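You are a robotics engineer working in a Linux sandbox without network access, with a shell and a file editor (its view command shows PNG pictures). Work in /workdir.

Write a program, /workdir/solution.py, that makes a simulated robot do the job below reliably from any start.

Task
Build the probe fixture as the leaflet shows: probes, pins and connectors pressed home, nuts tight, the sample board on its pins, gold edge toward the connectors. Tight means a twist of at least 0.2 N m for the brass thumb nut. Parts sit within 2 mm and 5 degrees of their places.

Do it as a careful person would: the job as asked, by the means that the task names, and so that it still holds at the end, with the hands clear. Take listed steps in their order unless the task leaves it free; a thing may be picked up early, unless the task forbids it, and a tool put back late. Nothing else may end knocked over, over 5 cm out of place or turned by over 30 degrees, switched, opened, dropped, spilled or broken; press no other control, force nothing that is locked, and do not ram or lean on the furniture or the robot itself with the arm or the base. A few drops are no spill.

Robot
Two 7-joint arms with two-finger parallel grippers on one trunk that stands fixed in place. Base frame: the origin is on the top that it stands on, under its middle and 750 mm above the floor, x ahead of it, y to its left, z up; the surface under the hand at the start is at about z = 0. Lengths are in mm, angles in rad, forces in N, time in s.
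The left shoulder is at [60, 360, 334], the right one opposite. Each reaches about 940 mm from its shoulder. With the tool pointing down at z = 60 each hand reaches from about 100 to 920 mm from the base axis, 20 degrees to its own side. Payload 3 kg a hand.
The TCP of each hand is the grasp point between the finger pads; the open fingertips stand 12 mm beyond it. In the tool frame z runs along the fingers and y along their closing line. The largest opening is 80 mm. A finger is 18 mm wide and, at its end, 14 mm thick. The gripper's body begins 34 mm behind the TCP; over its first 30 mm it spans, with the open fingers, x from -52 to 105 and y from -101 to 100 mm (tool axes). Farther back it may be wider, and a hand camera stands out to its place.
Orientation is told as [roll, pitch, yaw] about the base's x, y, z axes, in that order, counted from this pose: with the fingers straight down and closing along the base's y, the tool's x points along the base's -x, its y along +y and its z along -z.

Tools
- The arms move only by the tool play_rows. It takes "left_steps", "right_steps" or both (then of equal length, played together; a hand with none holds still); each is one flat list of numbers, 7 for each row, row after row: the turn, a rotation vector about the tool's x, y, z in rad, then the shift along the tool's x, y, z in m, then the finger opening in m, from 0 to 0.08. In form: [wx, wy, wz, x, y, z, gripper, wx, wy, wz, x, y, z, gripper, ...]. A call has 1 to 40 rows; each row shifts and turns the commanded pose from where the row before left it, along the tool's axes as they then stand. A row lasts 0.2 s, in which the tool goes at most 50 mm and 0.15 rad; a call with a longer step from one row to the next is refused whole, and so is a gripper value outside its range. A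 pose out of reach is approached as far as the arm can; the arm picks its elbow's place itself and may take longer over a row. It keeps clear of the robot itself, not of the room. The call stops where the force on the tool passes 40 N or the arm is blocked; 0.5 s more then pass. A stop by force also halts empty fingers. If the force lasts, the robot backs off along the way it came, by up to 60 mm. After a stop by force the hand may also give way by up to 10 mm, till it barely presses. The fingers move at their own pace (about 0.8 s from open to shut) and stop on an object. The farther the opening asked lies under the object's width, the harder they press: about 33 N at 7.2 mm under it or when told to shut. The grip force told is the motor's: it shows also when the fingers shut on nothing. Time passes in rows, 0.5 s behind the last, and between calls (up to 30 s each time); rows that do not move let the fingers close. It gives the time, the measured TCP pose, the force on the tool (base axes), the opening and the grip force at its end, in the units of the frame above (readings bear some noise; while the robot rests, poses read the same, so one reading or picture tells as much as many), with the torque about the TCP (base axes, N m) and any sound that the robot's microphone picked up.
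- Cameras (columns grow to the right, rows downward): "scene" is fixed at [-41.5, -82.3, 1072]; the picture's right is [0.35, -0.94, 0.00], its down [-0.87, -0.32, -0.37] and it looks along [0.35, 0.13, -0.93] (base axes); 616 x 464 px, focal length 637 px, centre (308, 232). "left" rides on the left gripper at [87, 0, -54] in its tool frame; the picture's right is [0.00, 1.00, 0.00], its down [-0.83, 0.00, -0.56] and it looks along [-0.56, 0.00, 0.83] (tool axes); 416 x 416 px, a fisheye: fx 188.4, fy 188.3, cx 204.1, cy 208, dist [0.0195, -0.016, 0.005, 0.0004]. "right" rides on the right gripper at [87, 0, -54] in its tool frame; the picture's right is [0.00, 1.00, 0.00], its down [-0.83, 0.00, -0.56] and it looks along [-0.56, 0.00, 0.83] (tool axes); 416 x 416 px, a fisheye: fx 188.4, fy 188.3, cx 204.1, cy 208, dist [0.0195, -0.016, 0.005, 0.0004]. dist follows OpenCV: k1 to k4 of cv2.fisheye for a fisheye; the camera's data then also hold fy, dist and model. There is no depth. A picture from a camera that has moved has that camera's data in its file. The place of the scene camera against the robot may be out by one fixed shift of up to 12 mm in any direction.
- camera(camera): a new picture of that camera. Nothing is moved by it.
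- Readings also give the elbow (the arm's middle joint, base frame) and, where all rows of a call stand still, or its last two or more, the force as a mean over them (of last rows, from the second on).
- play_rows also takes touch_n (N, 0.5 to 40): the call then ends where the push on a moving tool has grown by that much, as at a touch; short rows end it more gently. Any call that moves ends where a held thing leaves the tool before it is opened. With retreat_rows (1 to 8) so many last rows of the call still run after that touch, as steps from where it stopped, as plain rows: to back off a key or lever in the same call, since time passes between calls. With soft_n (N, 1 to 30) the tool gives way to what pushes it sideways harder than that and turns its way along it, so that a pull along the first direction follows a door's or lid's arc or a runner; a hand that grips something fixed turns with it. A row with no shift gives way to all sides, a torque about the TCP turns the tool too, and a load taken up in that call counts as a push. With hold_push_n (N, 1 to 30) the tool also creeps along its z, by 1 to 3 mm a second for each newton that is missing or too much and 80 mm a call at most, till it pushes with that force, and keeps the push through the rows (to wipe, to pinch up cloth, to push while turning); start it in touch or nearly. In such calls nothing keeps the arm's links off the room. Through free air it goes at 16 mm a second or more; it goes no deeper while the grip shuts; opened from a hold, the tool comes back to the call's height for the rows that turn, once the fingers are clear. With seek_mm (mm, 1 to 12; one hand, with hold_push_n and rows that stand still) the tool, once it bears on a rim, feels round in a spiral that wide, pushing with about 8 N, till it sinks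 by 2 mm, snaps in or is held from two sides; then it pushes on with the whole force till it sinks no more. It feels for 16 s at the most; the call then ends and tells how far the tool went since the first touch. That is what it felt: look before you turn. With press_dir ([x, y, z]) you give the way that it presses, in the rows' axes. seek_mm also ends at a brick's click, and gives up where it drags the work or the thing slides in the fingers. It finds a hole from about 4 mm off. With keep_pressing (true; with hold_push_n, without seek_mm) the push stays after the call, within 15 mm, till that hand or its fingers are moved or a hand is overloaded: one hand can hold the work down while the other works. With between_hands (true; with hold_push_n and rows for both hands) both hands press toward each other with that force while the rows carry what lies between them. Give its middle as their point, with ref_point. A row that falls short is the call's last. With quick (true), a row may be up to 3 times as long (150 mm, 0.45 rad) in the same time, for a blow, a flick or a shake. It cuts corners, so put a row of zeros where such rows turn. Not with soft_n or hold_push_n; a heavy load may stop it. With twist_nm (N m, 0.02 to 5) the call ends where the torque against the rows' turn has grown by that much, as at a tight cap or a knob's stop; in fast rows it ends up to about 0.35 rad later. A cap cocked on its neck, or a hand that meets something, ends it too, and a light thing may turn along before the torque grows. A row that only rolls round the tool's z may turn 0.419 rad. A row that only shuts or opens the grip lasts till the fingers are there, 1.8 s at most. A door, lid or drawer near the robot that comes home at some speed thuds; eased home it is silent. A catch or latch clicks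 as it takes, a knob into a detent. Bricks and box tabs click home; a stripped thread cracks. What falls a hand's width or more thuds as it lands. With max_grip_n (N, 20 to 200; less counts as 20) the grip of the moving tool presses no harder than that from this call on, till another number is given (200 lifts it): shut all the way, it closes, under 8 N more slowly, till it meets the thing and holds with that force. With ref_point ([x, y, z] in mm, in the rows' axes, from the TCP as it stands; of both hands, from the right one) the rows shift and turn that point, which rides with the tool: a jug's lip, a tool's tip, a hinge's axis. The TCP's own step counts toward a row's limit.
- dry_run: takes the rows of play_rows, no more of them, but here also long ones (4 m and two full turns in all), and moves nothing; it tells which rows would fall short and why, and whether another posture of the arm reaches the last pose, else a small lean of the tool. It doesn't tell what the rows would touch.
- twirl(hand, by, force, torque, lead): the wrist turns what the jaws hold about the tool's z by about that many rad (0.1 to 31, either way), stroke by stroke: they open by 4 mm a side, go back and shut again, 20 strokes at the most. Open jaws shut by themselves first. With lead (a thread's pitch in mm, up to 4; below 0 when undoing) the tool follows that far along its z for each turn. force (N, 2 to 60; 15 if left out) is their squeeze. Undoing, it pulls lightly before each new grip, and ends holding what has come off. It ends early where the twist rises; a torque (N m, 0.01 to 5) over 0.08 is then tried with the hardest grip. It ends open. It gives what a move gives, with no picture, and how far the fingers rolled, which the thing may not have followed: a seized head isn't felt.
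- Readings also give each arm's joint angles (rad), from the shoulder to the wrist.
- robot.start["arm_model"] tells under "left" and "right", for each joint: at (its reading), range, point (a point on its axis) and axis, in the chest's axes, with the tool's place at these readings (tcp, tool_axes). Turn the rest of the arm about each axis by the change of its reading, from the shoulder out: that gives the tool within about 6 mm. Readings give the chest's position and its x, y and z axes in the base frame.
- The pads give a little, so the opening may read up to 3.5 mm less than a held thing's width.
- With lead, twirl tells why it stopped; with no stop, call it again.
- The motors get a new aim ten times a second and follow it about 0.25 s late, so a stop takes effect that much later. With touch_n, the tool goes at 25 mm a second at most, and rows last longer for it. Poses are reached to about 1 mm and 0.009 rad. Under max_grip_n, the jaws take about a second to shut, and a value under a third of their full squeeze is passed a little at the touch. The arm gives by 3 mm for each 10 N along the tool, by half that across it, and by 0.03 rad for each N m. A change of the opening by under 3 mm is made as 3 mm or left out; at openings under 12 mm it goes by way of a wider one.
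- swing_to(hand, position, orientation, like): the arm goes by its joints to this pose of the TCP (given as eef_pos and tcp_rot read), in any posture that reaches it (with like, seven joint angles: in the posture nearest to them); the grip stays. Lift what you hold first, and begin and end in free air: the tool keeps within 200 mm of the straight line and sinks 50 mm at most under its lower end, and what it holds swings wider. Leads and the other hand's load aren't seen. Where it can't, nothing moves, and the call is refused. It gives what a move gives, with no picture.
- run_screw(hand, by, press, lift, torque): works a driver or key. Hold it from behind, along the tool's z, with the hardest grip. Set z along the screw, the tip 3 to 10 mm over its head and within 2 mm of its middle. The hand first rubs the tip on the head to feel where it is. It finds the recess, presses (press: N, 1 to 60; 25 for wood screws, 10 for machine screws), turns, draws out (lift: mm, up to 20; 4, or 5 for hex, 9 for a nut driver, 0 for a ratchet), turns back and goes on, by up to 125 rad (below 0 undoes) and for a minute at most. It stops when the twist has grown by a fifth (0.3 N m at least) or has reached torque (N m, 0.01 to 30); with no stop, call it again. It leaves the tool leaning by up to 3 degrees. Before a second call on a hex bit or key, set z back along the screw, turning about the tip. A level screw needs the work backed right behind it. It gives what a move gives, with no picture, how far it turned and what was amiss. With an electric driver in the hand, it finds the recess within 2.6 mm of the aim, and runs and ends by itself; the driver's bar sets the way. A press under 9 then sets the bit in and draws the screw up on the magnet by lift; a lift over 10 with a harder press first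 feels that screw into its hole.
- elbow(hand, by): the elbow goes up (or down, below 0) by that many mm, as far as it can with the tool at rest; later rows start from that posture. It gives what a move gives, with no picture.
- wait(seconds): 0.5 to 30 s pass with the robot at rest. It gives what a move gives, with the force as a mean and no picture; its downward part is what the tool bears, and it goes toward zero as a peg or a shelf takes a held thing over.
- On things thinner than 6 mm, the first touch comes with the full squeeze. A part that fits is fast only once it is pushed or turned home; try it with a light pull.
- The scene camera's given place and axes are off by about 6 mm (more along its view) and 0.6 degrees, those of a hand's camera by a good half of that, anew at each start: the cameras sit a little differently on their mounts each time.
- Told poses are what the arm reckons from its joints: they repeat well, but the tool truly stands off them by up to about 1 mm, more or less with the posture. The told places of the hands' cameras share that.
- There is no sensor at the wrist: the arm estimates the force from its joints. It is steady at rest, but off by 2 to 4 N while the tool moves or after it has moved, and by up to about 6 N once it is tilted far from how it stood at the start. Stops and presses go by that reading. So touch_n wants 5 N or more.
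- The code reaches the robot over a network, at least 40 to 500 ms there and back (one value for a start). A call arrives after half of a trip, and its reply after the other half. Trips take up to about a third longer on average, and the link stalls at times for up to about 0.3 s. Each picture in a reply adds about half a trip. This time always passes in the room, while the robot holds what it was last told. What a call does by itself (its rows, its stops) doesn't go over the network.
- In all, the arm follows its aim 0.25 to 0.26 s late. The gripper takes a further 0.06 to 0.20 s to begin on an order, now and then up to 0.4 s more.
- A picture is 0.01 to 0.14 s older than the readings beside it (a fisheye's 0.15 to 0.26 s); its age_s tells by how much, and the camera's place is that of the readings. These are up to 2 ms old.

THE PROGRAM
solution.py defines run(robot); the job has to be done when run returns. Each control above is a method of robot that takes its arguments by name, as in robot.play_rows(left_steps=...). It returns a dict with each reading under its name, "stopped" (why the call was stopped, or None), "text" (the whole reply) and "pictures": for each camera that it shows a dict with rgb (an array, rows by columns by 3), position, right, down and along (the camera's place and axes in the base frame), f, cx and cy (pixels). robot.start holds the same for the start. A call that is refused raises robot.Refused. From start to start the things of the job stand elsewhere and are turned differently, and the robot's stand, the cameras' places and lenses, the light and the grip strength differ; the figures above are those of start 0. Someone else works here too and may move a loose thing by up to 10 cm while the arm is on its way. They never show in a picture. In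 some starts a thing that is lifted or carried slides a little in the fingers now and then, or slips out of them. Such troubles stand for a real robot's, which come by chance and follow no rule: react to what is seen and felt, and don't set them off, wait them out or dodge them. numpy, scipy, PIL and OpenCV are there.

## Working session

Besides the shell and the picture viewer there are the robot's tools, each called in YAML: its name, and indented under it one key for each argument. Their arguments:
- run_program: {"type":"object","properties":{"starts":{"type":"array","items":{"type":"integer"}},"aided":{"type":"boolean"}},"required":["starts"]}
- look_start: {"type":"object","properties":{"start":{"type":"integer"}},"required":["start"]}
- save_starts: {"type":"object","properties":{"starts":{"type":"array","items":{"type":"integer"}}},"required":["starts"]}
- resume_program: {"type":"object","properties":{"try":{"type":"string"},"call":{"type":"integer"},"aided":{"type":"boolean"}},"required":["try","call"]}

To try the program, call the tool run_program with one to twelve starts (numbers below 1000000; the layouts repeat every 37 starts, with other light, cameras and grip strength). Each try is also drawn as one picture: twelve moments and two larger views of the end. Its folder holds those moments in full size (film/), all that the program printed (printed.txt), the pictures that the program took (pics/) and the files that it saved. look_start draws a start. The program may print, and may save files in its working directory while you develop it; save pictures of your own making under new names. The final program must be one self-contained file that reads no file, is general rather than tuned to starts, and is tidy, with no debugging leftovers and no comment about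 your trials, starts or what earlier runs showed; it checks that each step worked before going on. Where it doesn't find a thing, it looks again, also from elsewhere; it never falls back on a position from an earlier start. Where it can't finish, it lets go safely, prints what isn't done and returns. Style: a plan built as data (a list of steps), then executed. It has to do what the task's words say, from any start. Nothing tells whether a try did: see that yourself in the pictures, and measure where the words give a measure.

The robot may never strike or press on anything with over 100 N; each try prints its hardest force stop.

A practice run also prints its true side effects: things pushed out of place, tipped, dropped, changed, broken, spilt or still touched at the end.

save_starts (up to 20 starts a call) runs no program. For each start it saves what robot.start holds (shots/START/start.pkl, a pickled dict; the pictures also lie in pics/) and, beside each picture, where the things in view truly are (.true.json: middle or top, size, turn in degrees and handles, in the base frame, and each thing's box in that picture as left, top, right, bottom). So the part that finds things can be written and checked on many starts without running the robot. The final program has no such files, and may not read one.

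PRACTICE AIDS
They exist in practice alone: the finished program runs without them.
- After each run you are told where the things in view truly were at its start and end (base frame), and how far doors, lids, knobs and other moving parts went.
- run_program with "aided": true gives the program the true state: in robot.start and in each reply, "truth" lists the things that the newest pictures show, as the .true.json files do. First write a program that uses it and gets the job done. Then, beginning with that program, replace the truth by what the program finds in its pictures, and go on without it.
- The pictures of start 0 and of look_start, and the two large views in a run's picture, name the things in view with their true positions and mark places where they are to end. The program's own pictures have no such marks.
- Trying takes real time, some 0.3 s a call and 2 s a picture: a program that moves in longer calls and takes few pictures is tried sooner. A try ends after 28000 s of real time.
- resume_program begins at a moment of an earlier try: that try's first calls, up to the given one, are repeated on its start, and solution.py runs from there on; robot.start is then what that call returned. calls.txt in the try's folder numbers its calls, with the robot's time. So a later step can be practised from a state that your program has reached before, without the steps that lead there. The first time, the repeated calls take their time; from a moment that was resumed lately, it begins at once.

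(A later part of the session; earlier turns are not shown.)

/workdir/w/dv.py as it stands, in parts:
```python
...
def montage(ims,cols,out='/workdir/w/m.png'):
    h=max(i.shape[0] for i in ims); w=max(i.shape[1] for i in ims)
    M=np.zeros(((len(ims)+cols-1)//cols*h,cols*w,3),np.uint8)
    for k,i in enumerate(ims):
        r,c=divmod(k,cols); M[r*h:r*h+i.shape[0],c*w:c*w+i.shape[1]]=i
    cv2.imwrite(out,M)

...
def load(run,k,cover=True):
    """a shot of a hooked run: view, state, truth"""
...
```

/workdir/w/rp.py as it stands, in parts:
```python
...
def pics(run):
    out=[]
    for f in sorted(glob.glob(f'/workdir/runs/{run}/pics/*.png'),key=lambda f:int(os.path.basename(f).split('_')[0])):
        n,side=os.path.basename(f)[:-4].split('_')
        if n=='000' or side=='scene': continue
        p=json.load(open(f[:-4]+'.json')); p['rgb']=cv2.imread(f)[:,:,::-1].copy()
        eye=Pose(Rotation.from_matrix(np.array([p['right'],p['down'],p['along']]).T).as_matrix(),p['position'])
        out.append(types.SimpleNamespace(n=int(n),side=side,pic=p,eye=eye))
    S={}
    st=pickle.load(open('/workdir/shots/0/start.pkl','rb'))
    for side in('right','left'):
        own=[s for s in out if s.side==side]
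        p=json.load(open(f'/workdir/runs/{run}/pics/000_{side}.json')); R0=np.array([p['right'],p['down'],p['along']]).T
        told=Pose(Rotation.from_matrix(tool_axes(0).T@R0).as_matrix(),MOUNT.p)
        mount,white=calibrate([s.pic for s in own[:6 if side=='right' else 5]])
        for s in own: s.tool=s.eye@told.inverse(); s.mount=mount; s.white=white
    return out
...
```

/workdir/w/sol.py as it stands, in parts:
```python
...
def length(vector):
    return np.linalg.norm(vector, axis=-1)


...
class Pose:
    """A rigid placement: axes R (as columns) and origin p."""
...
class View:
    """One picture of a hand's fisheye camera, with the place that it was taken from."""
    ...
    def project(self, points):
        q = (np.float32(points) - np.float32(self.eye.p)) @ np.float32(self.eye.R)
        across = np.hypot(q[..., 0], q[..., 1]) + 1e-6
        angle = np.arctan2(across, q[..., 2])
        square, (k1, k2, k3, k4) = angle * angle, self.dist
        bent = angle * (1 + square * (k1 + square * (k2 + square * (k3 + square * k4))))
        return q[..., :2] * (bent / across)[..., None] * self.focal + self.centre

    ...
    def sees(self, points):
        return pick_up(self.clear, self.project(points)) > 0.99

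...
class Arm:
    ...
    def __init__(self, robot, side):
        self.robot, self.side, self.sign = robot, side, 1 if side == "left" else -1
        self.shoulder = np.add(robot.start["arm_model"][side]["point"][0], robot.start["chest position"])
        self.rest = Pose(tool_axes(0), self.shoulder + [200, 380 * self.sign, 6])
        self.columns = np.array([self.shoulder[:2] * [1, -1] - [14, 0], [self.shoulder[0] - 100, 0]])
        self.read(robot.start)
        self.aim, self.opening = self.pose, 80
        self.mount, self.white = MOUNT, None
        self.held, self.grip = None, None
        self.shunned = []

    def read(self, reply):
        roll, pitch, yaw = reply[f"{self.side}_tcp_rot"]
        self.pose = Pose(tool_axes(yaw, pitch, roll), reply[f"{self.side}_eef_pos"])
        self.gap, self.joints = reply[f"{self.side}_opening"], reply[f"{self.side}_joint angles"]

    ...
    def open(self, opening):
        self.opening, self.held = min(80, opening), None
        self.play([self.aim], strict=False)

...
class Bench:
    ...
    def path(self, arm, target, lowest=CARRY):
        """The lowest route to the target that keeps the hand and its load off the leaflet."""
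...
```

View /workdir/runs/039_start202/film.png

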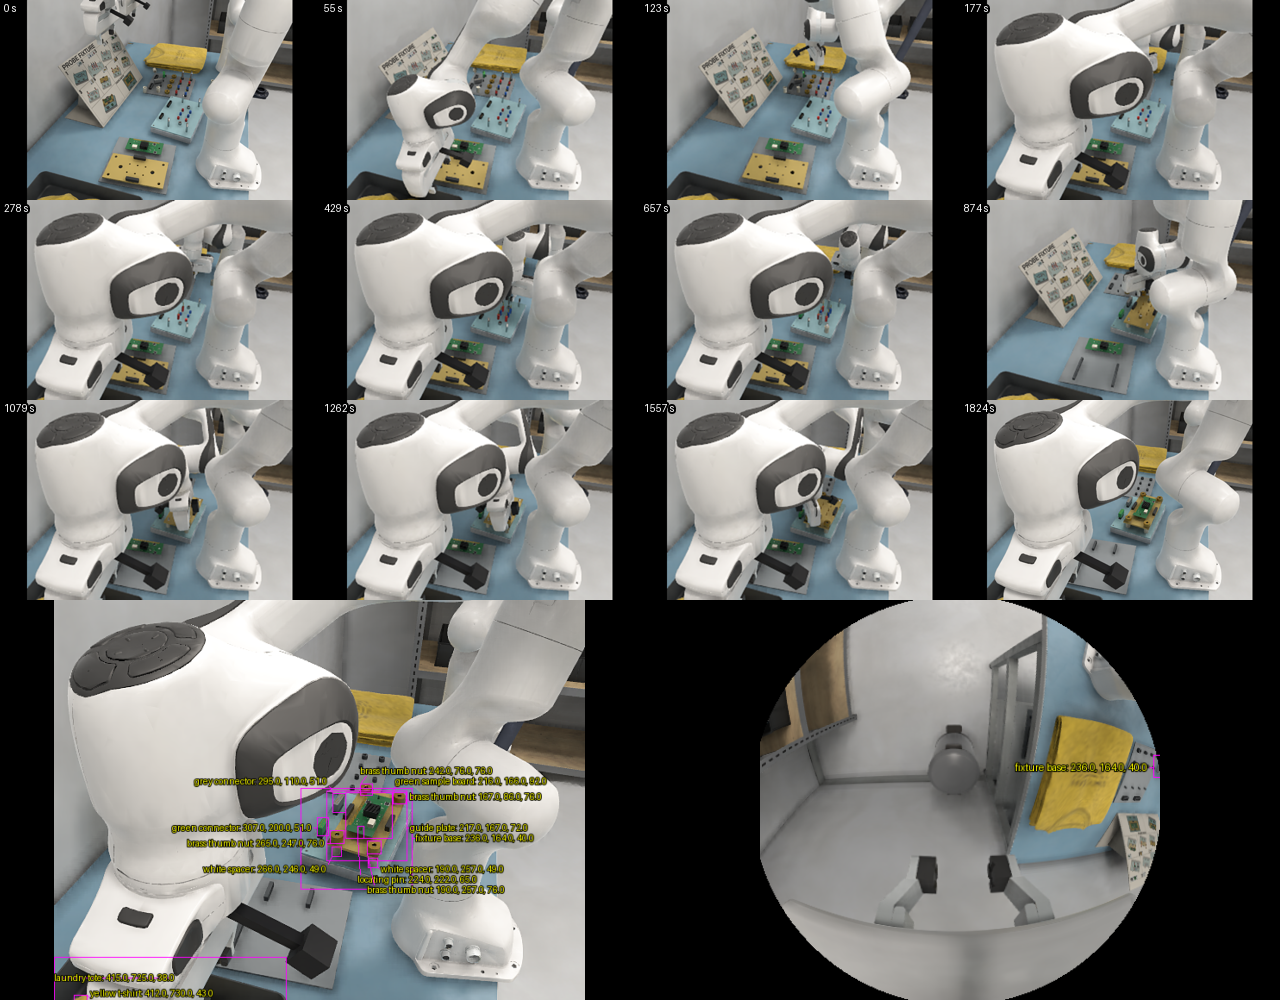

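```bash
cd /workdir/w; cat > fin.py <<'E'
"""end states of final tries against the seats (typed in from the run reports)"""
import numpy as np,sys
seats={'plate':[(0,20,72.5)],'board':[(0,20,92)],'grey':[(-45,-66,51)],'green':[(45,-66,51)],
 'red':[(-28,3,59),(28,3,59),(28,37,59)],'blue':[(0,3,59),(-28,37,59),(0,37,59)],'pin':[(-56,20,65),(56,20,65)],
 'spacer':[(x,y,48.5) for x in(-86,86) for y in(-18,58)],'nut':[(x,y,76) for x in(-86,86) for y in(-18,58)]}
D={200:((314,114,-90),'plate 334 114 72 90;board 334 114 92 -90;spacer 296 28 48;spacer 372 28 48;red 317 86 59;blue 317 114 59;red 351 86 59;blue 352 142 59;blue 351 114 59;red 318 142 59;pin 335 170 65;pin 334 58 65;grey 249 159 51 -90;green 248 69 51 90;nut 297 200 76'),
201:((271,163,161),'spacer 333 80 49;plate 265 145 72 -19;board 265 145 92 161;grey 335 211 51 -19;green 250 240 51 -18;nut 358 152 76;nut 171 136 76;nut 195 208 76;nut 333 81 76'),
202:((236,164,82),'spacer 190 257 49;spacer 266 246 49;plate 217 167 72 -98;board 216 166 92 82;pin 224 222 65;grey 295 110 51 82;green 307 200 51 -98;nut 190 257 76;nut 242 76 76;nut 167 86 76;nut 265 247 76'),
203:((248,65,-166),'spacer 179 -13 48;spacer 346 30 48;plate 253 45 72 -166;board 253 45 92 -166;red 230 22 59;blue 248 62 59;red 221 55 59;blue 284 36 59;blue 257 29 59;red 276 69 59;pin 198 32 65;pin 307 59 65;grey 275 140 51 -166;green 188 118 51 14;nut 327 103 76'),
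204:((315,215,-90),'spacer 372 301 49;spacer 373 130 49;plate 334 215 72 90;board 335 216 92 -90;pin 335 159 65;pin 335 271 65;grey 249 260 51 90;green 249 170 51 -90;nut 296 301 76;nut 373 129 76;nut 297 129 76;nut 372 301 76'),
205:((315,164,-90),'spacer 373 79 48;spacer 297 250 48;spacer 373 250 48;plate 335 164 72 -90;board 335 165 92 -91;pin 335 108 65;grey 249 209 51 91;green 249 119 51 -90;nut 297 250 76;nut 373 78 76;nut 297 78 76;nut 373 250 76'),
206:((219,31,173),'spacer 297 -37 49;plate 216 12 72 -7;board 218 12 92 173;red 191 31 59;blue 219 28 59;red 187 -3 59;blue 243 -9 59;blue 215 -6 59;red 247 24 59;pin 161 18 65;pin 273 5 65;grey 272 91 51 -7;green 182 102 51 -7;nut 136 59 76;nut 127 -17 76'),
207:((343,177,-174),'spacer 435 128 49;plate 345 157 72 -174;board 346 156 92 -174;pin 401 162 65;pin 289 151 65;grey 381 247 51 6;green 291 238 51 -174;nut 263 110 76;nut 427 203 76;nut 255 186 76;nut 434 128 76')}
exec(open('fin_more.py').read())
for s,((bx,by,yaw),txt) in D.items():
    a=np.radians(yaw); R=np.array([[np.cos(a),-np.sin(a),0],[np.sin(a),np.cos(a),0],[0,0,1]]); worst=(0,''); wa=0
    for it in txt.split(';'):
        n,*v=it.split(); v=list(map(float,v)); p=R.T@(np.array(v[:3])-(bx,by,0))
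        worst=max(worst,(min(np.linalg.norm(p-q) for q in seats[n]),n))
        if len(v)>3: per=360 if n=='board' else 180; wa=max(wa,abs((v[3]-yaw+per/2)%per-per/2))
    print(s,len(txt.split(';')),'parts listed; worst %.1f mm (%s), %d deg'%(*worst,wa))
E
touch fin_more.py; python3 fin.py
cat > fm.py <<'E'
from rp import *
# for each run: the picture with most red+blue after the last spacer and before the plate, and the last picture
ims=[]
for s in sys.argv[1:]:
    run=glob.glob(f'/workdir/runs/*_start{s}')[-1]
    F=sorted([f for f in glob.glob(run+'/pics/*.png') if 'scene' not in f],key=lambda f:int(os.path.basename(f).split('_')[0]))
    def tint(f):
        b,g,r=np.moveaxis(cv2.imread(f).astype(float)+5,2,0); return ((r>1.7*g)&(r>1.7*b)&(r>60)).sum()
    T=np.array([tint(f) for f in F]); good=[i for i in range(len(F)) if T[i]>0.3*np.median(T[20:70])]
    last=max(i for i in range(len(F)-4) if all(j in good for j in range(i-3,i+1)))
    print(s,len(F),[os.path.basename(F[i]) for i in (last-3,last-2,-1)])
    for i in (last-3,last-1,-1):
        im=cv2.resize(cv2.imread(F[i])[30:290,50:366][::-1,::-1],None,fx=1.5,fy=1.5,interpolation=cv2.INTER_CUBIC); cv2.putText(im,f'{s} {os.path.basename(F[i])}',(3,14),0,0.5,(0,255,255),1); ims.append(im)
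montage(ims,3,f'/workdir/w/m_{sys.argv[1]}.png')
E
timeout 100 python3 fm.py 200 201 202 203; timeout 100 python3 fm.py 204 205 206 207
```

```text
200 15 parts listed; worst 1.0 mm (pin), 0 deg
201 9 parts listed; worst 1.2 mm (plate), 1 deg
202 11 parts listed; worst 1.0 mm (nut), 0 deg
203 15 parts listed; worst 1.1 mm (spacer), 0 deg
204 12 parts listed; worst 1.1 mm (spacer), 0 deg
205 12 parts listed; worst 1.1 mm (spacer), 1 deg
206 15 parts listed; worst 1.7 mm (board), 0 deg
207 11 parts listed; worst 1.4 mm (board), 0 deg
200 108 ['161_left.png', '163_left.png', '809_right.png']
201 116 ['223_right.png', '231_right.png', '906_left.png']
202 114 ['243_right.png', '251_right.png', '904_left.png']
203 122 ['571_left.png', '581_left.png', '925_right.png']
204 114 ['256_right.png', '258_right.png', '815_left.png']
205 126 ['515_right.png', '517_right.png', '940_left.png']
206 105 ['282_left.png', '284_left.png', '807_right.png']
207 107 ['400_right.png', '408_right.png', '802_left.png']
```

run_program:
  starts: [208,209,210,211]

```text
start 208: the program ran to its end; ended at 1411 s after 786 calls; force stops 1, the hardest at 40 N; side effects: none; picture: runs/040_start208/film.png
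truly, at the start (base frame, mm): fixture base middle [233.0, 69.0, 40.0], turned 157.0 degrees; white spacer middle [381.0, -110.0, 22.0], turned -90.0 degrees; white spacer middle [192.0, -277.0, 8.0], turned 93.0 degrees; white spacer middle [401.0, -187.0, 22.0], turned 128.0 degrees; white spacer middle [381.0, -260.0, 22.0], turned -90.0 degrees; guide plate middle [391.0, 397.0, 27.0], turned 0.0 degrees; green sample board middle [331.0, 269.0, 28.0], turned 1.0 degrees; red probe middle [243.0, -210.0, 32.0], turned -90.0 degrees; blue probe middle [243.0, -110.0, 32.0], turned -90.0 degrees; red probe middle [289.0, -210.0, 32.0], turned -90.0 degrees; blue probe middle [243.0, -160.0, 32.0], turned -90.0 degrees; blue probe middle [289.0, -160.0, 32.0], turned -90.0 degrees; red probe middle [289.0, -110.0, 32.0], turned -90.0 degrees; locating pin middle [243.0, -260.0, 38.0], turned -90.0 degrees; locating pin middle [289.0, -260.0, 38.0], turned -90.0 degrees; grey connector middle [427.0, -140.0, 25.0], turned -90.0 degrees
truly, at the end (base frame, mm): fixture base middle [231.0, 70.0, 40.0], turned 156.0 degrees; white spacer middle [286.0, -18.0, 49.0], turned 51.0 degrees; white spacer middle [317.0, 51.0, 49.0], turned -60.0 degrees; guide plate middle [222.0, 53.0, 72.0], turned -24.0 degrees; green sample board middle [224.0, 52.0, 92.0], turned 156.0 degrees; red probe middle [190.0, 48.0, 59.0], turned -113.0 degrees; blue probe middle [230.0, 67.0, 59.0], turned -23.0 degrees; red probe middle [204.0, 79.0, 59.0], turned -67.0 degrees; blue probe middle [241.0, 25.0, 59.0], turned -69.0 degrees; blue probe middle [216.0, 36.0, 59.0], turned 7.0 degrees; red probe middle [255.0, 56.0, 59.0], turned -53.0 degrees; locating pin middle [274.0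, 29.0, 65.0], turned 21.0 degrees; locating pin middle [172.0, 75.0, 65.0], turned -159.0 degrees; grey connector middle [299.0, 112.0, 51.0], turned -24.0 degrees; green connector middle [217.0, 149.0, 51.0], turned -24.0 degrees; brass thumb nut middle [160.0, 122.0, 76.0], turned -25.0 degrees
The fixture is built.

start 209: the program ran to its end; ended at 1373 s after 745 calls; force stops 0; side effects: none; picture: runs/040_start209/film.png
truly, at the start (base frame, mm): fixture base middle [223.0, 61.0, 40.0], turned -14.0 degrees; white spacer middle [381.0, -110.0, 22.0], turned -90.0 degrees; white spacer middle [381.0, -160.0, 22.0], turned -90.0 degrees; white spacer middle [348.0, -210.0, 22.0], turned 48.0 degrees; white spacer middle [381.0, -260.0, 22.0], turned -90.0 degrees; guide plate middle [305.0, 392.0, 27.0], turned -1.0 degrees; green sample board middle [304.0, 281.0, 28.0], turned -1.0 degrees; red probe middle [243.0, -210.0, 32.0], turned -90.0 degrees; blue probe middle [243.0, -110.0, 32.0], turned -90.0 degrees; red probe middle [289.0, -210.0, 32.0], turned -90.0 degrees; blue probe middle [243.0, -160.0, 32.0], turned -90.0 degrees; blue probe middle [289.0, -160.0, 32.0], turned -90.0 degrees; red probe middle [289.0, -110.0, 32.0], turned -90.0 degrees; locating pin middle [243.0, -260.0, 38.0], turned -90.0 degrees; locating pin middle [289.0, -260.0, 38.0], turned -90.0 degrees; grey connector middle [427.0, -140.0, 25.0], turned -90.0 degrees
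truly, at the end (base frame, mm): fixture base middle [223.0, 60.0, 40.0], turned -14.0 degrees; white spacer middle [321.0, 95.0, 48.0], turned -52.0 degrees; white spacer middle [302.0, 21.0, 48.0], turned 98.0 degrees; guide plate middle [228.0, 79.0, 72.0], turned -14.0 degrees; green sample board middle [228.0, 79.0, 92.0], turned -14.0 degrees; grey connector middle [163.0, 7.0, 51.0], turned 166.0 degrees; green connector middle [251.0, -15.0, 51.0], turned -14.0 degrees; brass thumb nut middle [321.0, 95.0, 76.0], turned -53.0 degrees; brass thumb nut middle [135.0, 64.0, 76.0], turned -20.0 degrees; brass thumb nut middle [154.0, 137.0, 76.0], turned -61.0 degrees; brass thumb nut middle [302.0, 21.0, 76.0], turned -66.0 degrees; yellow t-shirt middle [412.0, 630.0, 43.0], its own corners (two of the hem, then the upper outer ends) [[290.0, 641.0, 6.0], [428.0, 647.0, 5.0], [303.0, 531.0, 9.0], [333.0, 697.0, 5.0]], the middle of its top edge [545.0, 606.0, 13.0], 13% lying open; laundry tote middle [415.0, 625.0, 38.0], turned -90.0 degrees; folded yellow t-shirt middle [377.0, -476.0, 29.0], turned -89.0 degrees; folded yellow t-shirt middle [395.0, -483.0, 9.0], turned -91.0 degrees
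the nut at (-86, 58): the nut was laid where it can be gripped better.
The fixture is built.

start 210: the program ran to its end; ended at 1435 s after 736 calls; force stops 0; side effects: none; picture: runs/040_start210/film.png
truly, at the start (base frame, mm): fixture base middle [264.0, 140.0, 40.0], turned 175.0 degrees; white spacer middle [381.0, -10.0, 22.0], turned -90.0 degrees; white spacer middle [397.0, -154.0, 22.0], turned 10.0 degrees; white spacer middle [430.0, -179.0, 22.0], turned -158.0 degrees; white spacer middle [374.0, -207.0, 8.0], turned 177.0 degrees; guide plate middle [241.0, 512.0, 23.0], turned -177.0 degrees; green sample board middle [327.0, 379.0, 28.0], turned -5.0 degrees; red probe middle [243.0, -110.0, 32.0], turned -90.0 degrees; blue probe middle [243.0, -10.0, 32.0], turned -90.0 degrees; red probe middle [289.0, -110.0, 32.0], turned -90.0 degrees; blue probe middle [243.0, -60.0, 32.0], turned -90.0 degrees; blue probe middle [289.0, -60.0, 32.0], turned -90.0 degrees; red probe middle [289.0, -10.0, 32.0], turned -90.0 degrees; locating pin middle [243.0, -160.0, 38.0], turned -90.0 degrees; locating pin middle [289.0, -160.0, 38.0], turned -90.0 degrees; grey connector middle [427.0, -40.0, 25.0], turned -90.0 degrees
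truly, at the end (base frame, mm): fixture base middle [264.0, 140.0, 40.0], turned 176.0 degrees; white spacer middle [345.0, 75.0, 48.0], turned 146.0 degrees; guide plate middle [263.0, 120.0, 72.0], turned 176.0 degrees; green sample board middle [264.0, 120.0, 92.0], turned 176.0 degrees; grey connector middle [314.0, 202.0, 51.0], turned -4.0 degrees; green connector middle [224.0, 209.0, 51.0], turned 175.0 degrees; brass thumb nut middle [174.0, 88.0, 76.0], turned -31.0 degrees; brass thumb nut middle [180.0, 164.0, 76.0], turned -2.0 degrees; brass thumb nut middle [351.0, 151.0, 76.0], turned 146.0 degrees; brass thumb nut middle [345.0, 75.0, 76.0], turned -112.0 degrees; yellow t-shirt middle [412.0, 730.0, 43.0], its own corners (two of the hem, then the upper outer ends) [[290.0, 741.0, 6.0], [428.0, 747.0, 5.0], [303.0, 631.0, 9.0], [333.0, 797.0, 5.0]], the middle of its top edge [545.0, 706.0, 13.0], 13% lying open; laundry tote middle [415.0, 725.0, 38.0], turned -90.0 degrees
The fixture is built.

start 211: the program ran to its end; ended at 1959 s after 826 calls; force stops 0; side effects: none; picture: runs/040_start211/film.png
truly, at the start (base frame, mm): fixture base middle [260.0, -151.0, 40.0], turned 16.0 degrees; white spacer middle [381.0, -310.0, 22.0], turned -90.0 degrees; white spacer middle [391.0, -369.0, 22.0], turned -151.0 degrees; white spacer middle [382.0, -440.0, 22.0], turned -100.0 degrees; white spacer middle [432.0, -386.0, 22.0], turned 122.0 degrees; guide plate middle [234.0, 178.0, 26.0], turned -180.0 degrees; green sample board middle [295.0, 63.0, 28.0], turned -6.0 degrees; red probe middle [243.0, -410.0, 32.0], turned -90.0 degrees; blue probe middle [243.0, -310.0, 32.0], turned -90.0 degrees; red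 probe middle [289.0, -410.0, 32.0], turned -90.0 degrees; blue probe middle [243.0, -360.0, 32.0], turned -90.0 degrees; blue probe middle [289.0, -360.0, 32.0], turned -90.0 degrees; red probe middle [289.0, -310.0, 32.0], turned -90.0 degrees; locating pin middle [243.0, -460.0, 38.0], turned -90.0 degrees; locating pin middle [289.0, -460.0, 38.0], turned -90.0 degrees; grey connector middle [419.0, -290.0, 21.0], turned -96.0 degrees
truly, at the end (base frame, mm): fixture base middle [260.0, -151.0, 40.0], turned 16.0 degrees; white spacer middle [182.0, -191.0, 49.0], turned -61.0 degrees; white spacer middle [348.0, -145.0, 48.0], turned -31.0 degrees; guide plate middle [255.0, -130.0, 72.0], turned 15.0 degrees; green sample board middle [255.0, -131.0, 92.0], turned 15.0 degrees; locating pin middle [309.0, -116.0, 65.0], turned -58.0 degrees; locating pin middle [201.0, -146.0, 65.0], turned -89.0 degrees; grey connector middle [234.0, -226.0, 51.0], turned 15.0 degrees; green connector middle [321.0, -202.0, 51.0], turned -165.0 degrees; brass thumb nut middle [182.0, -191.0, 76.0], turned -104.0 degrees; brass thumb nut middle [327.0, -72.0, 76.0], turned 3.0 degrees; brass thumb nut middle [348.0, -145.0, 76.0], turned 69.0 degrees; brass thumb nut middle [162.0, -118.0, 76.0], turned -95.0 degrees; folded yellow t-shirt middle [377.0, -676.0, 29.0], turned -89.0 degrees; folded yellow t-shirt middle [395.0, -683.0, 9.0], turned -91.0 degrees
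the grey connector at (-45, -66): the left arm doesn't reach the place in that posture.
the grey connector at (-45, -66): the left arm doesn't reach the place in that posture.
the grey connector at (-45, -66): the left arm fell short.
the grey connector at (-45, -66): the left arm doesn't reach the place in that posture.
the grey connector at (-45, -66): the grey connector didn't go home.
The fixture is built.
```

```bash
cd /workdir/w; cat > fin_more.py <<'E'
D.update({208:((231,70,156),'spacer 286 -18 49;spacer 317 51 49;plate 222 53 72 -24;board 224 52 92 156;red 190 48 59;blue 230 67 59;red 204 79 59;blue 241 25 59;blue 216 36 59;red 255 56 59;pin 274 29 65;pin 172 75 65;grey 299 112 51 -24;green 217 149 51 -24;nut 160 122 76'),
209:((223,60,-14),'spacer 321 95 48;spacer 302 21 48;plate 228 79 72 -14;board 228 79 92 -14;grey 163 7 51 166;green 251 -15 51 -14;nut 321 95 76;nut 135 64 76;nut 154 137 76;nut 302 21 76'),
210:((264,140,176),'spacer 345 75 48;plate 263 120 72 176;board 264 120 92 176;grey 314 202 51 -4;green 224 209 51 175;nut 174 88 76;nut 180 164 76;nut 351 151 76;nut 345 75 76'),
211:((260,-151,16),'spacer 182 -191 49;spacer 348 -145 48;plate 255 -130 72 15;board 255 -131 92 15;pin 309 -116 65;pin 201 -146 65;grey 234 -226 51 15;green 321 -202 51 -165;nut 182 -191 76;nut 327 -72 76;nut 348 -145 76;nut 162 -118 76')})
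E
python3 fin.py
cat > fm.py <<'E'
from dv import *
import json,os
B={200:(314,114),201:(271,163),202:(236,164),203:(248,65),204:(315,215),205:(315,164),206:(219,31),207:(343,177),208:(231,70),209:(223,60),210:(264,140),211:(260,-151)}
def crop(f,c,half=135,size=400):
    p=json.load(open(f[:-4]+'.json')); im=cv2.imread(f); p['rgb']=im[:,:,::-1].copy()
    eye=Pose(Rotation.from_matrix(np.array([p['right'],p['down'],p['along']]).T).as_matrix(),p['position']); v=View(p,eye)
    g=np.linspace(half,-half,size); P=np.dstack([c[0]+g[:,None]+0*g,c[1]+g[None]+0*g[:,None],np.full((size,size),c[2])])
    px=v.project(P.reshape(-1,3)).reshape(size,size,2).astype(np.float32)
    return cv2.remap(im,px[...,0],px[...,1],cv2.INTER_CUBIC),length(eye.p-c),v.sees(np.array(c,float))
pre,post=[],[]
for s,(x,y) in B.items():
    run=glob.glob(f'/workdir/runs/*_start{s}')[-1]
    F=sorted([f for f in glob.glob(run+'/pics/*.png') if 'scene' not in f],key=lambda f:int(os.path.basename(f).split('_')[0]))
    C=[crop(f,(x,y,55),size=100) for f in F]
    def yellow(im):
        b,g,r=np.moveaxis(im[25:75,25:75].astype(float)+5,2,0); return ((r>1.25*b)&(g>1.15*b)&(r>g)).mean()
    first=next(i for i in range(55,len(F)) if C[i][2] and C[i][1]<330 and yellow(C[i][0])>0.15)
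    i=max(i for i in range(first) if C[i][2] and C[i][1]<230 and yellow(C[i][0])<0.05)
    for k,z,out in ((i,55,pre),(len(F)-1,80,post)):
        im=crop(F[k],(x,y,z))[0]; im=np.uint8(255*(im/255.)**0.8); cv2.putText(im,f'{s} {os.path.basename(F[k])}',(3,14),0,0.5,(0,255,255),1); out.append(im)
montage(pre,4,'/workdir/w/m_pre.png'); montage(post,4,'/workdir/w/m_post.png')
E
OMP_NUM_THREADS=1 timeout 250 python3 fm.py
```

```text
200 15 parts listed; worst 1.0 mm (pin), 0 deg
201 9 parts listed; worst 1.2 mm (plate), 1 deg
202 11 parts listed; worst 1.0 mm (nut), 0 deg
203 15 parts listed; worst 1.1 mm (spacer), 0 deg
204 12 parts listed; worst 1.1 mm (spacer), 0 deg
205 12 parts listed; worst 1.1 mm (spacer), 1 deg
206 15 parts listed; worst 1.7 mm (board), 0 deg
207 11 parts listed; worst 1.4 mm (board), 0 deg
208 15 parts listed; worst 1.6 mm (plate), 0 deg
209 10 parts listed; worst 0.9 mm (spacer), 0 deg
210 9 parts listed; worst 1.5 mm (spacer), 1 deg
211 12 parts listed; worst 1.9 mm (plate), 1 deg
```

```bash
cd /workdir/w; cat nuts.py | head -30; for r in 038_start39 038_start45 038_start53 038_start58; do echo $r; python3 lg.py $r 16 16 | grep -v "shot\|check_base" | tail -7 | cut -c1-150; done; diff <(sed -n '/def stroke/,/def do/p' src_038/85_job.py) <(sed -n '/def stroke/,/def do/p' ../solution.py) && echo same tightening code; cmp ../solution.py final_039.py && cmp ../solution.py ../runs/040_start211/solution.py && echo same file
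```

```text
import sys,re,glob,numpy as np
for d in sorted(glob.glob(f'/workdir/runs/{sys.argv[1]}')):
    for blk in open(d+'/log.txt').read().split('== STEP ')[1:]:
        k=int(blk.split()[0])
        if not 16<=k<=19: continue
        prev=None; tot=0; s=''; q3=0
        for l in blk.split('\n'):
            if l.startswith('MISHAP'): s+=' !'
            if 'check_seat: nut' in l and tot>1 and 'z' not in s[-8:]: s+=' z'+l.split(',')[2].split(')')[0]
            m=re.match(r"  #\d+ \d+s(?: cpu\d+)? (\w) \d+r (\{.*?\})? ?\((.*?)\) \((.*?)\) F \((.*?)\) Mz(\S+) o(\S+) g(\S+) q7 (\S+) q3 (\S+)",l)
            if not m: continue
            yaw=eval(m[4])[2]
            if m[2] and 'twist' in m[2]:
                a=(prev-yaw+0.3)%(2*np.pi)-0.3; tot+=a; q3=max(q3,abs(float(m[10])))
                if 'STOP' in l or '0.23' in m[2]: s+=f" {'c' if '0.23' in m[2] else 'S'}{'' if 'STOP' in l else '-'}({a:.1f},{mz}>{m[6]})@{tot:.0f}"
            prev=yaw; mz=m[6]; g=m[8] if float(m[8])>5 else locals().get('g')
        print(d.split('_')[-1],k,f'g{g} q3 {q3:.1f}',s[:230])
038_start39
  #301 572s r 6r  (297.1,251.0,92.7) (0,0,-0.21) F (0,-0,0) Mz-0.16 o24.6 g27 q7 1.33
  #302 573s r 7r touch_n: 6 (297.1,251.0,92.7) (0,0,-0.22) F (0,-1,-0) Mz-0.10 o24.6 g27 q7 1.34 TOUCH
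  #303 574s r 1r  (297.1,251.0,92.8) (0,0,-0.23) F (1,-0,0) Mz-0.15 o31.6 g0 q7 1.35
  #304 576s r 4r  (295.9,251.4,142.7) (0,0,-0.23) F (-0,0,0) Mz-0.35 o31.6 g0 q7 1.36
   as_seen: nut 0.63 (296.4,251.0,85.2) t0.0 y90.0
   as_seen: nut 0.62 (296.1,251.1,85.7) t0.1 y90.0
   as_seen: nut 0.23 (296.7,251.1,94.8) t0.0 y90.0
038_start45
  #270 557s r 6r  (296.7,301.6,94.3) (0,0,-0.17) F (-3,-0,2) Mz0.15 o24.6 g25 q7 1.57
  #271 558s r 7r touch_n: 6 (296.7,301.6,94.3) (0,0,-0.17) F (-1,0,2) Mz0.11 o24.6 g25 q7 1.57 TOUCH
  #272 560s r 1r  (298.0,301.0,94.4) (0,0,-0.17) F (0,-1,2) Mz0.01 o31.7 g0 q7 1.56
  #273 561s r 4r  (297.6,300.6,144.7) (0,0,-0.17) F (1,-1,0) Mz-0.07 o31.7 g0 q7 1.66
   as_seen: nut 0.51 (296.9,301.1,84.9) t0.0 y-75.3
   as_seen: nut 0.40 (296.6,301.3,86.5) t0.2 y-75.3
   as_seen: nut 0.18 (297.2,301.0,95.4) t0.0 y-75.3
038_start53
  #361 864s r 6r  (357.9,151.3,92.4) (0,0,-0.30) F (0,0,-0) Mz0.02 o24.7 g30 q7 1.31
  #362 866s r 6r touch_n: 6 (357.9,151.3,92.4) (0,0,-0.30) F (1,0,-1) Mz0.03 o24.7 g30 q7 1.31 TOUCH
  #363 868s r 1r  (357.9,151.4,92.4) (0,0,-0.30) F (0,1,-1) Mz0.01 o31.7 g0 q7 1.31
  #364 869s r 4r  (358.1,151.4,142.6) (0,0,-0.30) F (0,1,-2) Mz0 o31.7 g0 q7 1.32
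   as_seen: nut 0.70 (358.3,151.4,83.7) t0.1 y85.6
   as_seen: nut 0.69 (358.1,151.5,84.1) t0.1 y85.6
   as_seen: nut 0.15 (358.6,151.5,93.1) t0.0 y85.6
038_start58
  #255 539s l 5r  (309.6,37.6,92.1) (-0.01,0.01,2.48) F (2,-4,-2) Mz-0.18 o25.1 g29 q7 -2.67
  #256 540s l 7r touch_n: 6 (309.5,37.6,92.2) (0,0.01,2.47) F (3,-3,-1) Mz-0.16 o25.1 g29 q7 -2.67 TOUCH
  #257 542s l 1r  (309.5,37.6,92.1) (0,0.01,2.47) F (2,1,1) Mz-0.22 o32.1 g0 q7 -2.68
  #258 543s l 4r  (308.8,38.3,142.7) (0,0.01,2.48) F (0,1,-2) Mz-0.20 o32.1 g0 q7 -2.95
   as_seen: nut 0.66 (309.7,37.8,86.1) t0.1 y-126.5
   as_seen: nut 0.66 (309.8,37.7,86.5) t0.1 y-126.5
   as_seen: nut 0.14 (309.6,37.6,93.5) t0.0 y-126.6
same tightening code
same file
```

View /workdir/w/m_pre.png

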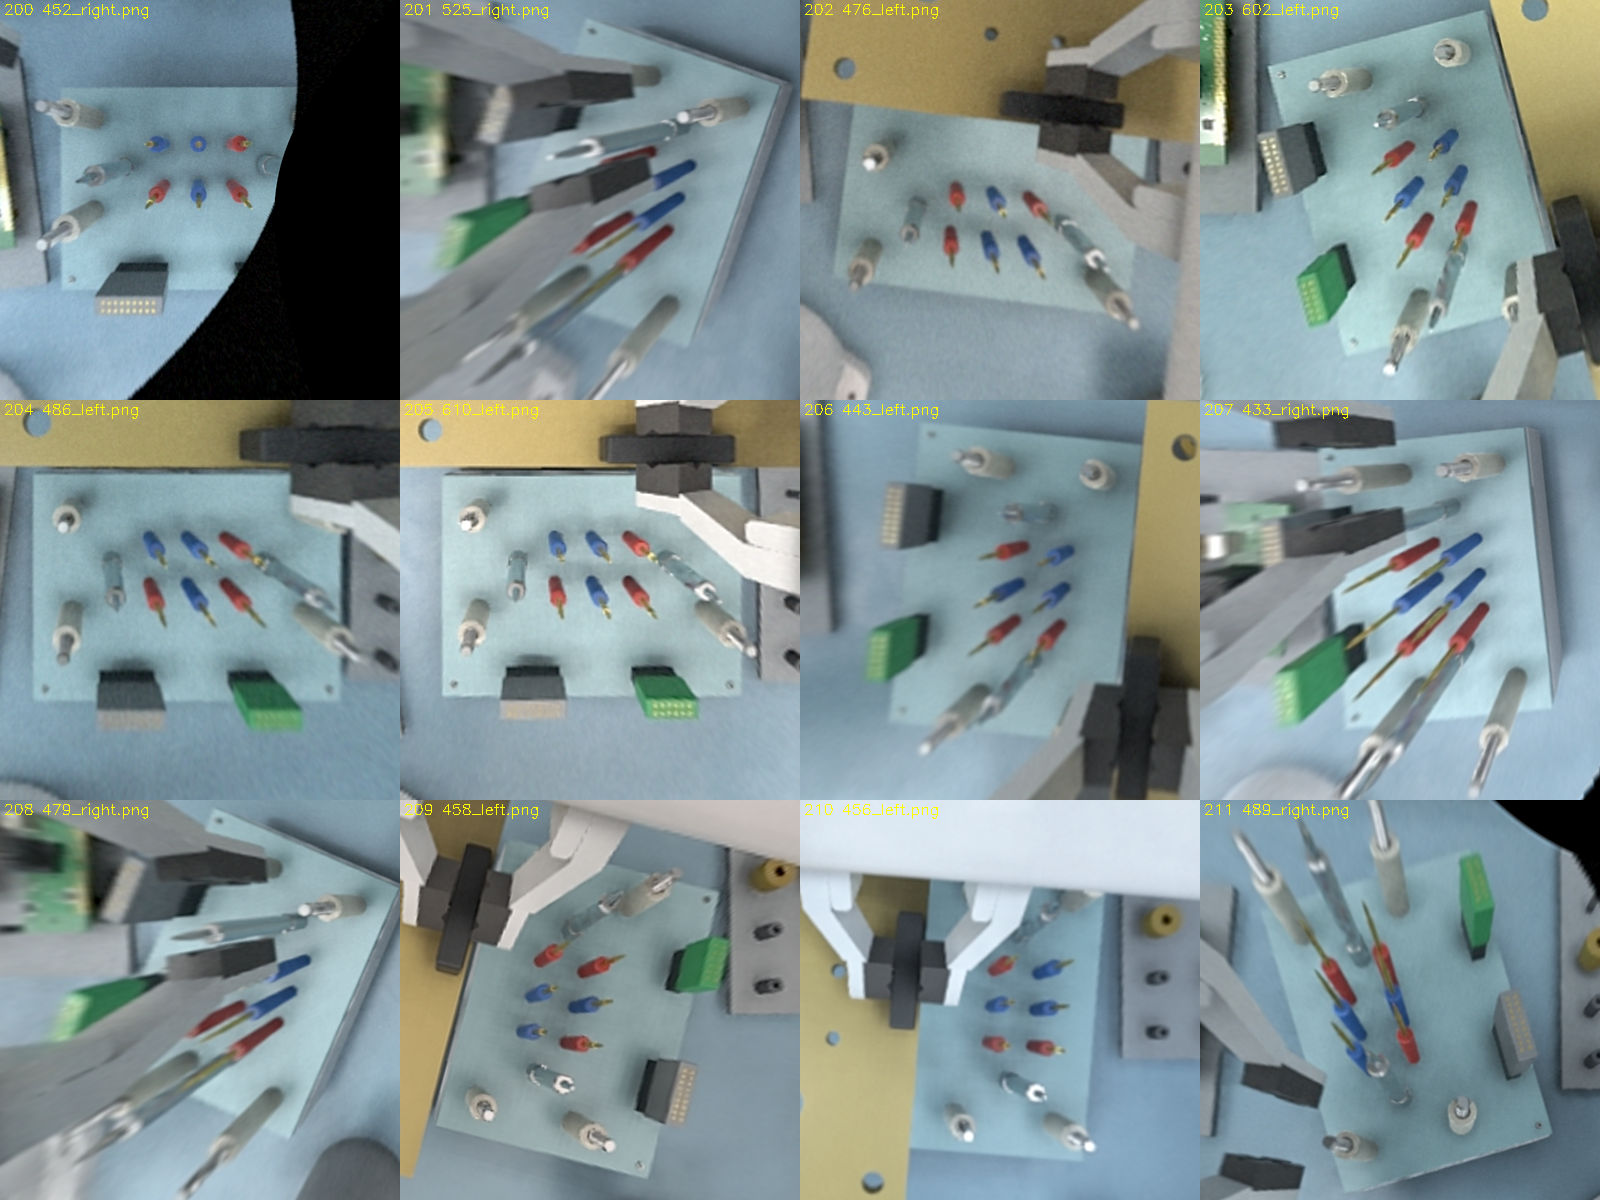

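View /workdir/w/m_post.png

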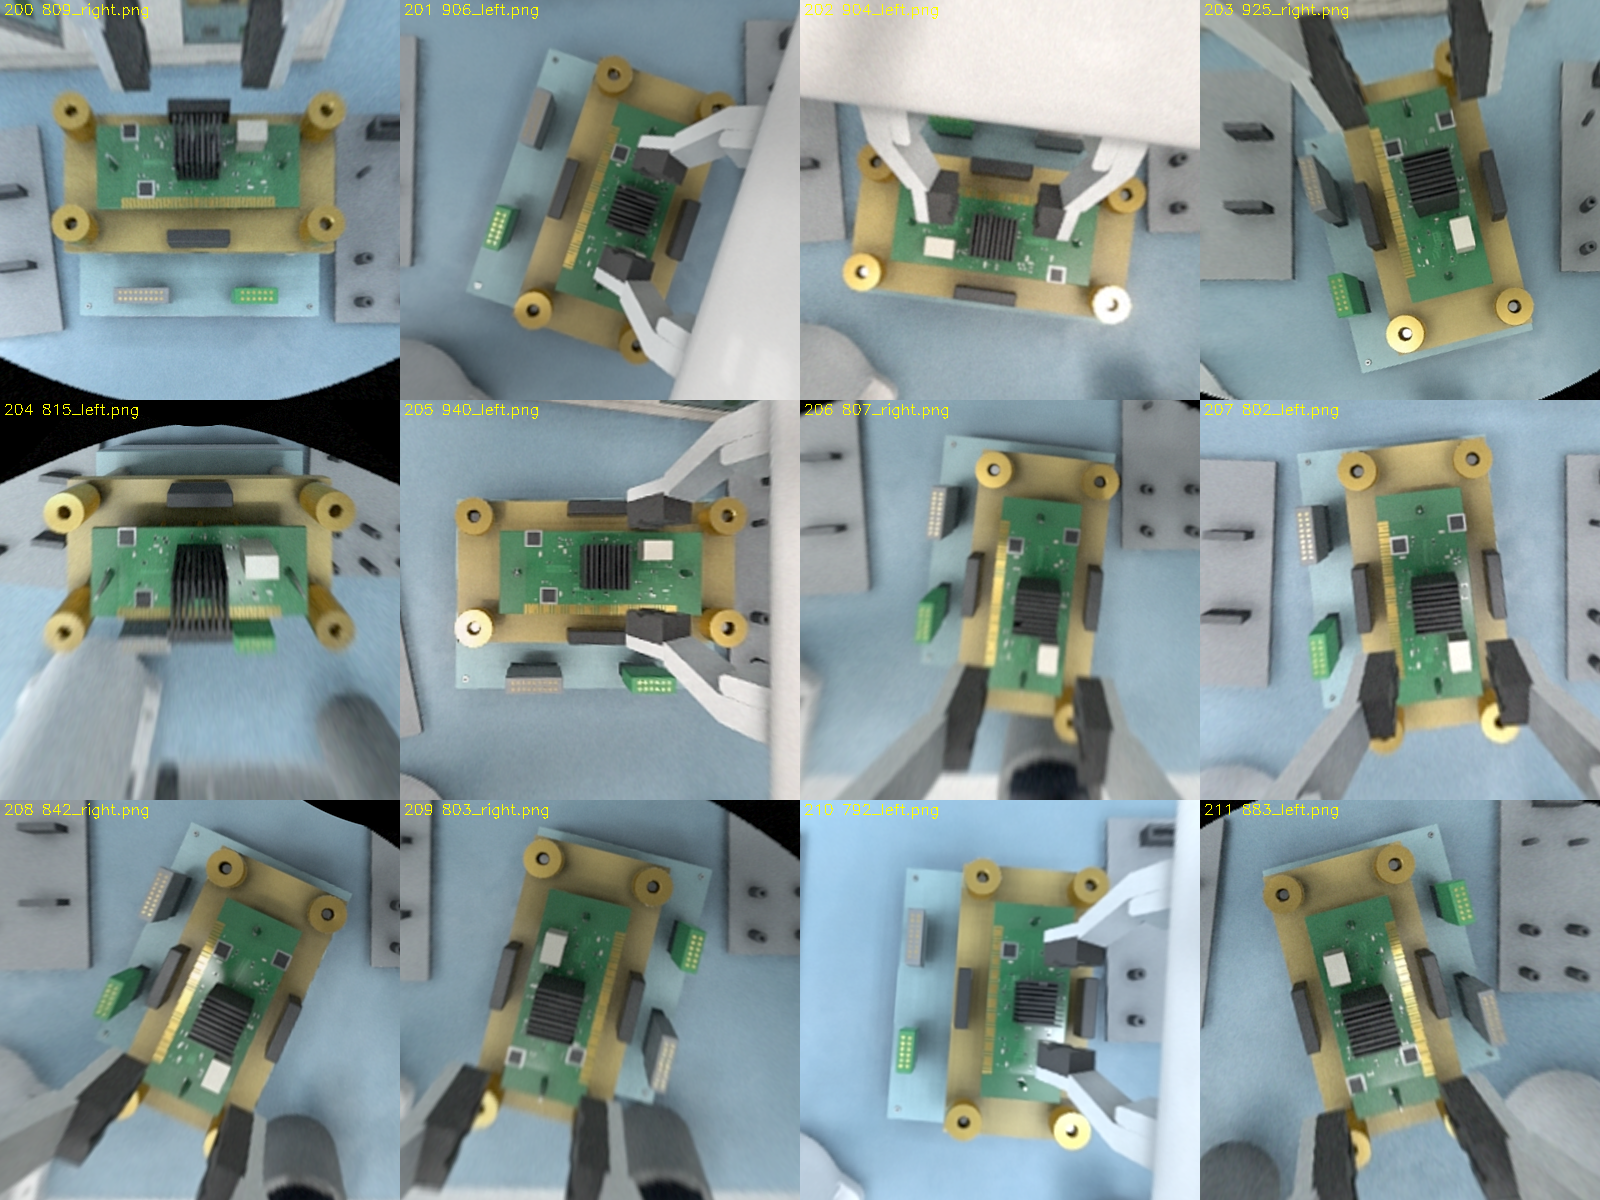

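```bash
cd /workdir/w; ls ../runs | cut -d_ -f1 | sort | uniq -c | tail -9 | tr '\n' ' '; echo; for d in 035 034; do timeout 30 python3 nuts.py "${d}_*" 2>&1 | head -16 | cut -c1-200; done; for d in 034 035; do [ -d src_$d ] && diff <(sed -n '/def stroke/,/def do/p' src_$d/85_job.py) <(sed -n '/def stroke/,/def do/p' ../solution.py); done
```

```text
      8 032       8 033       8 034       1 035       8 036       8 037       8 038       8 039       4 040 
start30 16 g29 q3 0.4  S(0.9,-0.19>-0.04)@36 c(0.0,-0.04>-0.04)@36 c(0.5,0.12>0.09)@37
start30 17 g29 q3 0.4  S(0.3,0.06>0.16)@36 c(0.1,0.04>0.05)@36 c(0.1,0.08>-0.08)@37
start30 18 g29 q3 0.5  ! S(0.3,0.06>-0.02)@37 c(0.2,0.20>-0.24)@38 c(0.3,0.10>-0.01)@38
start30 19 g29 q3 0.5  S(1.8,0.24>0.05)@37 c(0.1,0.15>0.22)@37 c(0.1,0.11>0.08)@37
start31 16 g35 q3 0.7  S(0.6,-0.04>0.19)@36 c(0.1,-0.05>-0.16)@36 c(0.1,-0.05>0.19)@36
start31 17 g35 q3 0.5  S(3.1,0.03>0.26)@35 c(0.0,-0.06>0.08)@35 c(0.0,0.02>-0.11)@35
start31 18 g35 q3 0.7  S(0.5,0.00>0.10)@36 c(0.0,-0.02>0.02)@36 c(0.0,0.21>0.06)@36
start31 19 g35 q3 0.3  S(3.2,0.01>0.15)@35 c(0.2,-0.03>-0.07)@35 c(0.2,0.07>-0.11)@36
start35 16 g38 q3 0.7  S(3.2,-0.10>-0.04)@35 c(0.0,-0.24>-0.21)@35 c(0.0,-0.14>-0.38)@35
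start35 17 g38 q3 0.4  S(2.5,-0.28>-0.35)@35 c(0.1,-0.10>-0.27)@35 c(0.1,-0.43>-0.58)@35
start35 18 g39 q3 0.5  S(2.8,-0.14>0.07)@35 c(0.2,-0.29>-0.26)@35 c(0.2,-0.30>-0.44)@35
start35 19 g39 q3 0.5  S(2.9,-0.07>0.13)@35 c(0.2,-0.03>-0.10)@35 c(0.2,-0.11>-0.04)@35
start49 16 g44 q3 0.6  S(2.9,-0.03>-0.26)@35 c(0.0,0.03>-0.11)@35 c(0.2,-0.06>-0.16)@35
start49 17 g44 q3 0.8  S(3.2,-0.01>-0.24)@35 c(0.0,-0.15>-0.31)@35 c(0.0,0.00>-0.38)@35
start49 18 g44 q3 0.3  S(2.8,-0.16>0.10)@35 c(0.2,-0.10>-0.12)@35 c(0.0,-0.28>-0.32)@35
start49 19 g44 q3 0.6  S(0.1,0.06>-0.06)@35 c(0.1,-0.12>-0.20)@35 c(0.1,-0.03>-0.32)@35
```

```bash
cd /workdir; cmp solution.py runs/039_start200/solution.py && cmp solution.py runs/040_start211/solution.py && echo "identical to the file tried"; grep -n "^import\|^from\|print(" solution.py; grep -n -i "truth\|pickle\|debug\|todo\|start [0-9]" solution.py; cat runs/039_*/printed.txt runs/040_*/printed.txt | sed 's/^[^:]*: //' | sort | uniq -c | sort -rn
```

```text
identical to the file tried
6:from collections import namedtuple
7:from copy import copy
8:from dataclasses import dataclass, replace
9:from functools import lru_cache
10:from itertools import product
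12:import cv2
13:import numpy as np
14:from scipy.spatial.transform import Rotation
1818:                print(f"{step.name}: {mishap}.")
1829:                print(f"While clearing away: {trouble}.")
1866:        print(f"Stopped, because {reason}. Not done: {'; '.join(step.name for step in left)}.")
1869:        print("The fixture is built.")
     12 The fixture is built.
      4 the left arm doesn't reach the place in that posture.
      2 the nut slipped out of the fingers.
      2 the blue probe didn't go home.
      1 the spacer doesn't seem to be where it was.
      1 the red probe slipped out of the fingers.
      1 the nut was laid where it can be gripped better.
      1 the left arm fell short.
      1 the hand finds no room to turn the nut.
      1 the grey connector was laid where it can be gripped better.
      1 the grey connector didn't go home.
      1 the green connector was laid where it can be gripped better.
      1 the fingers didn't get hold of the spacer.
      1 the fingers didn't get hold of the plate.
```

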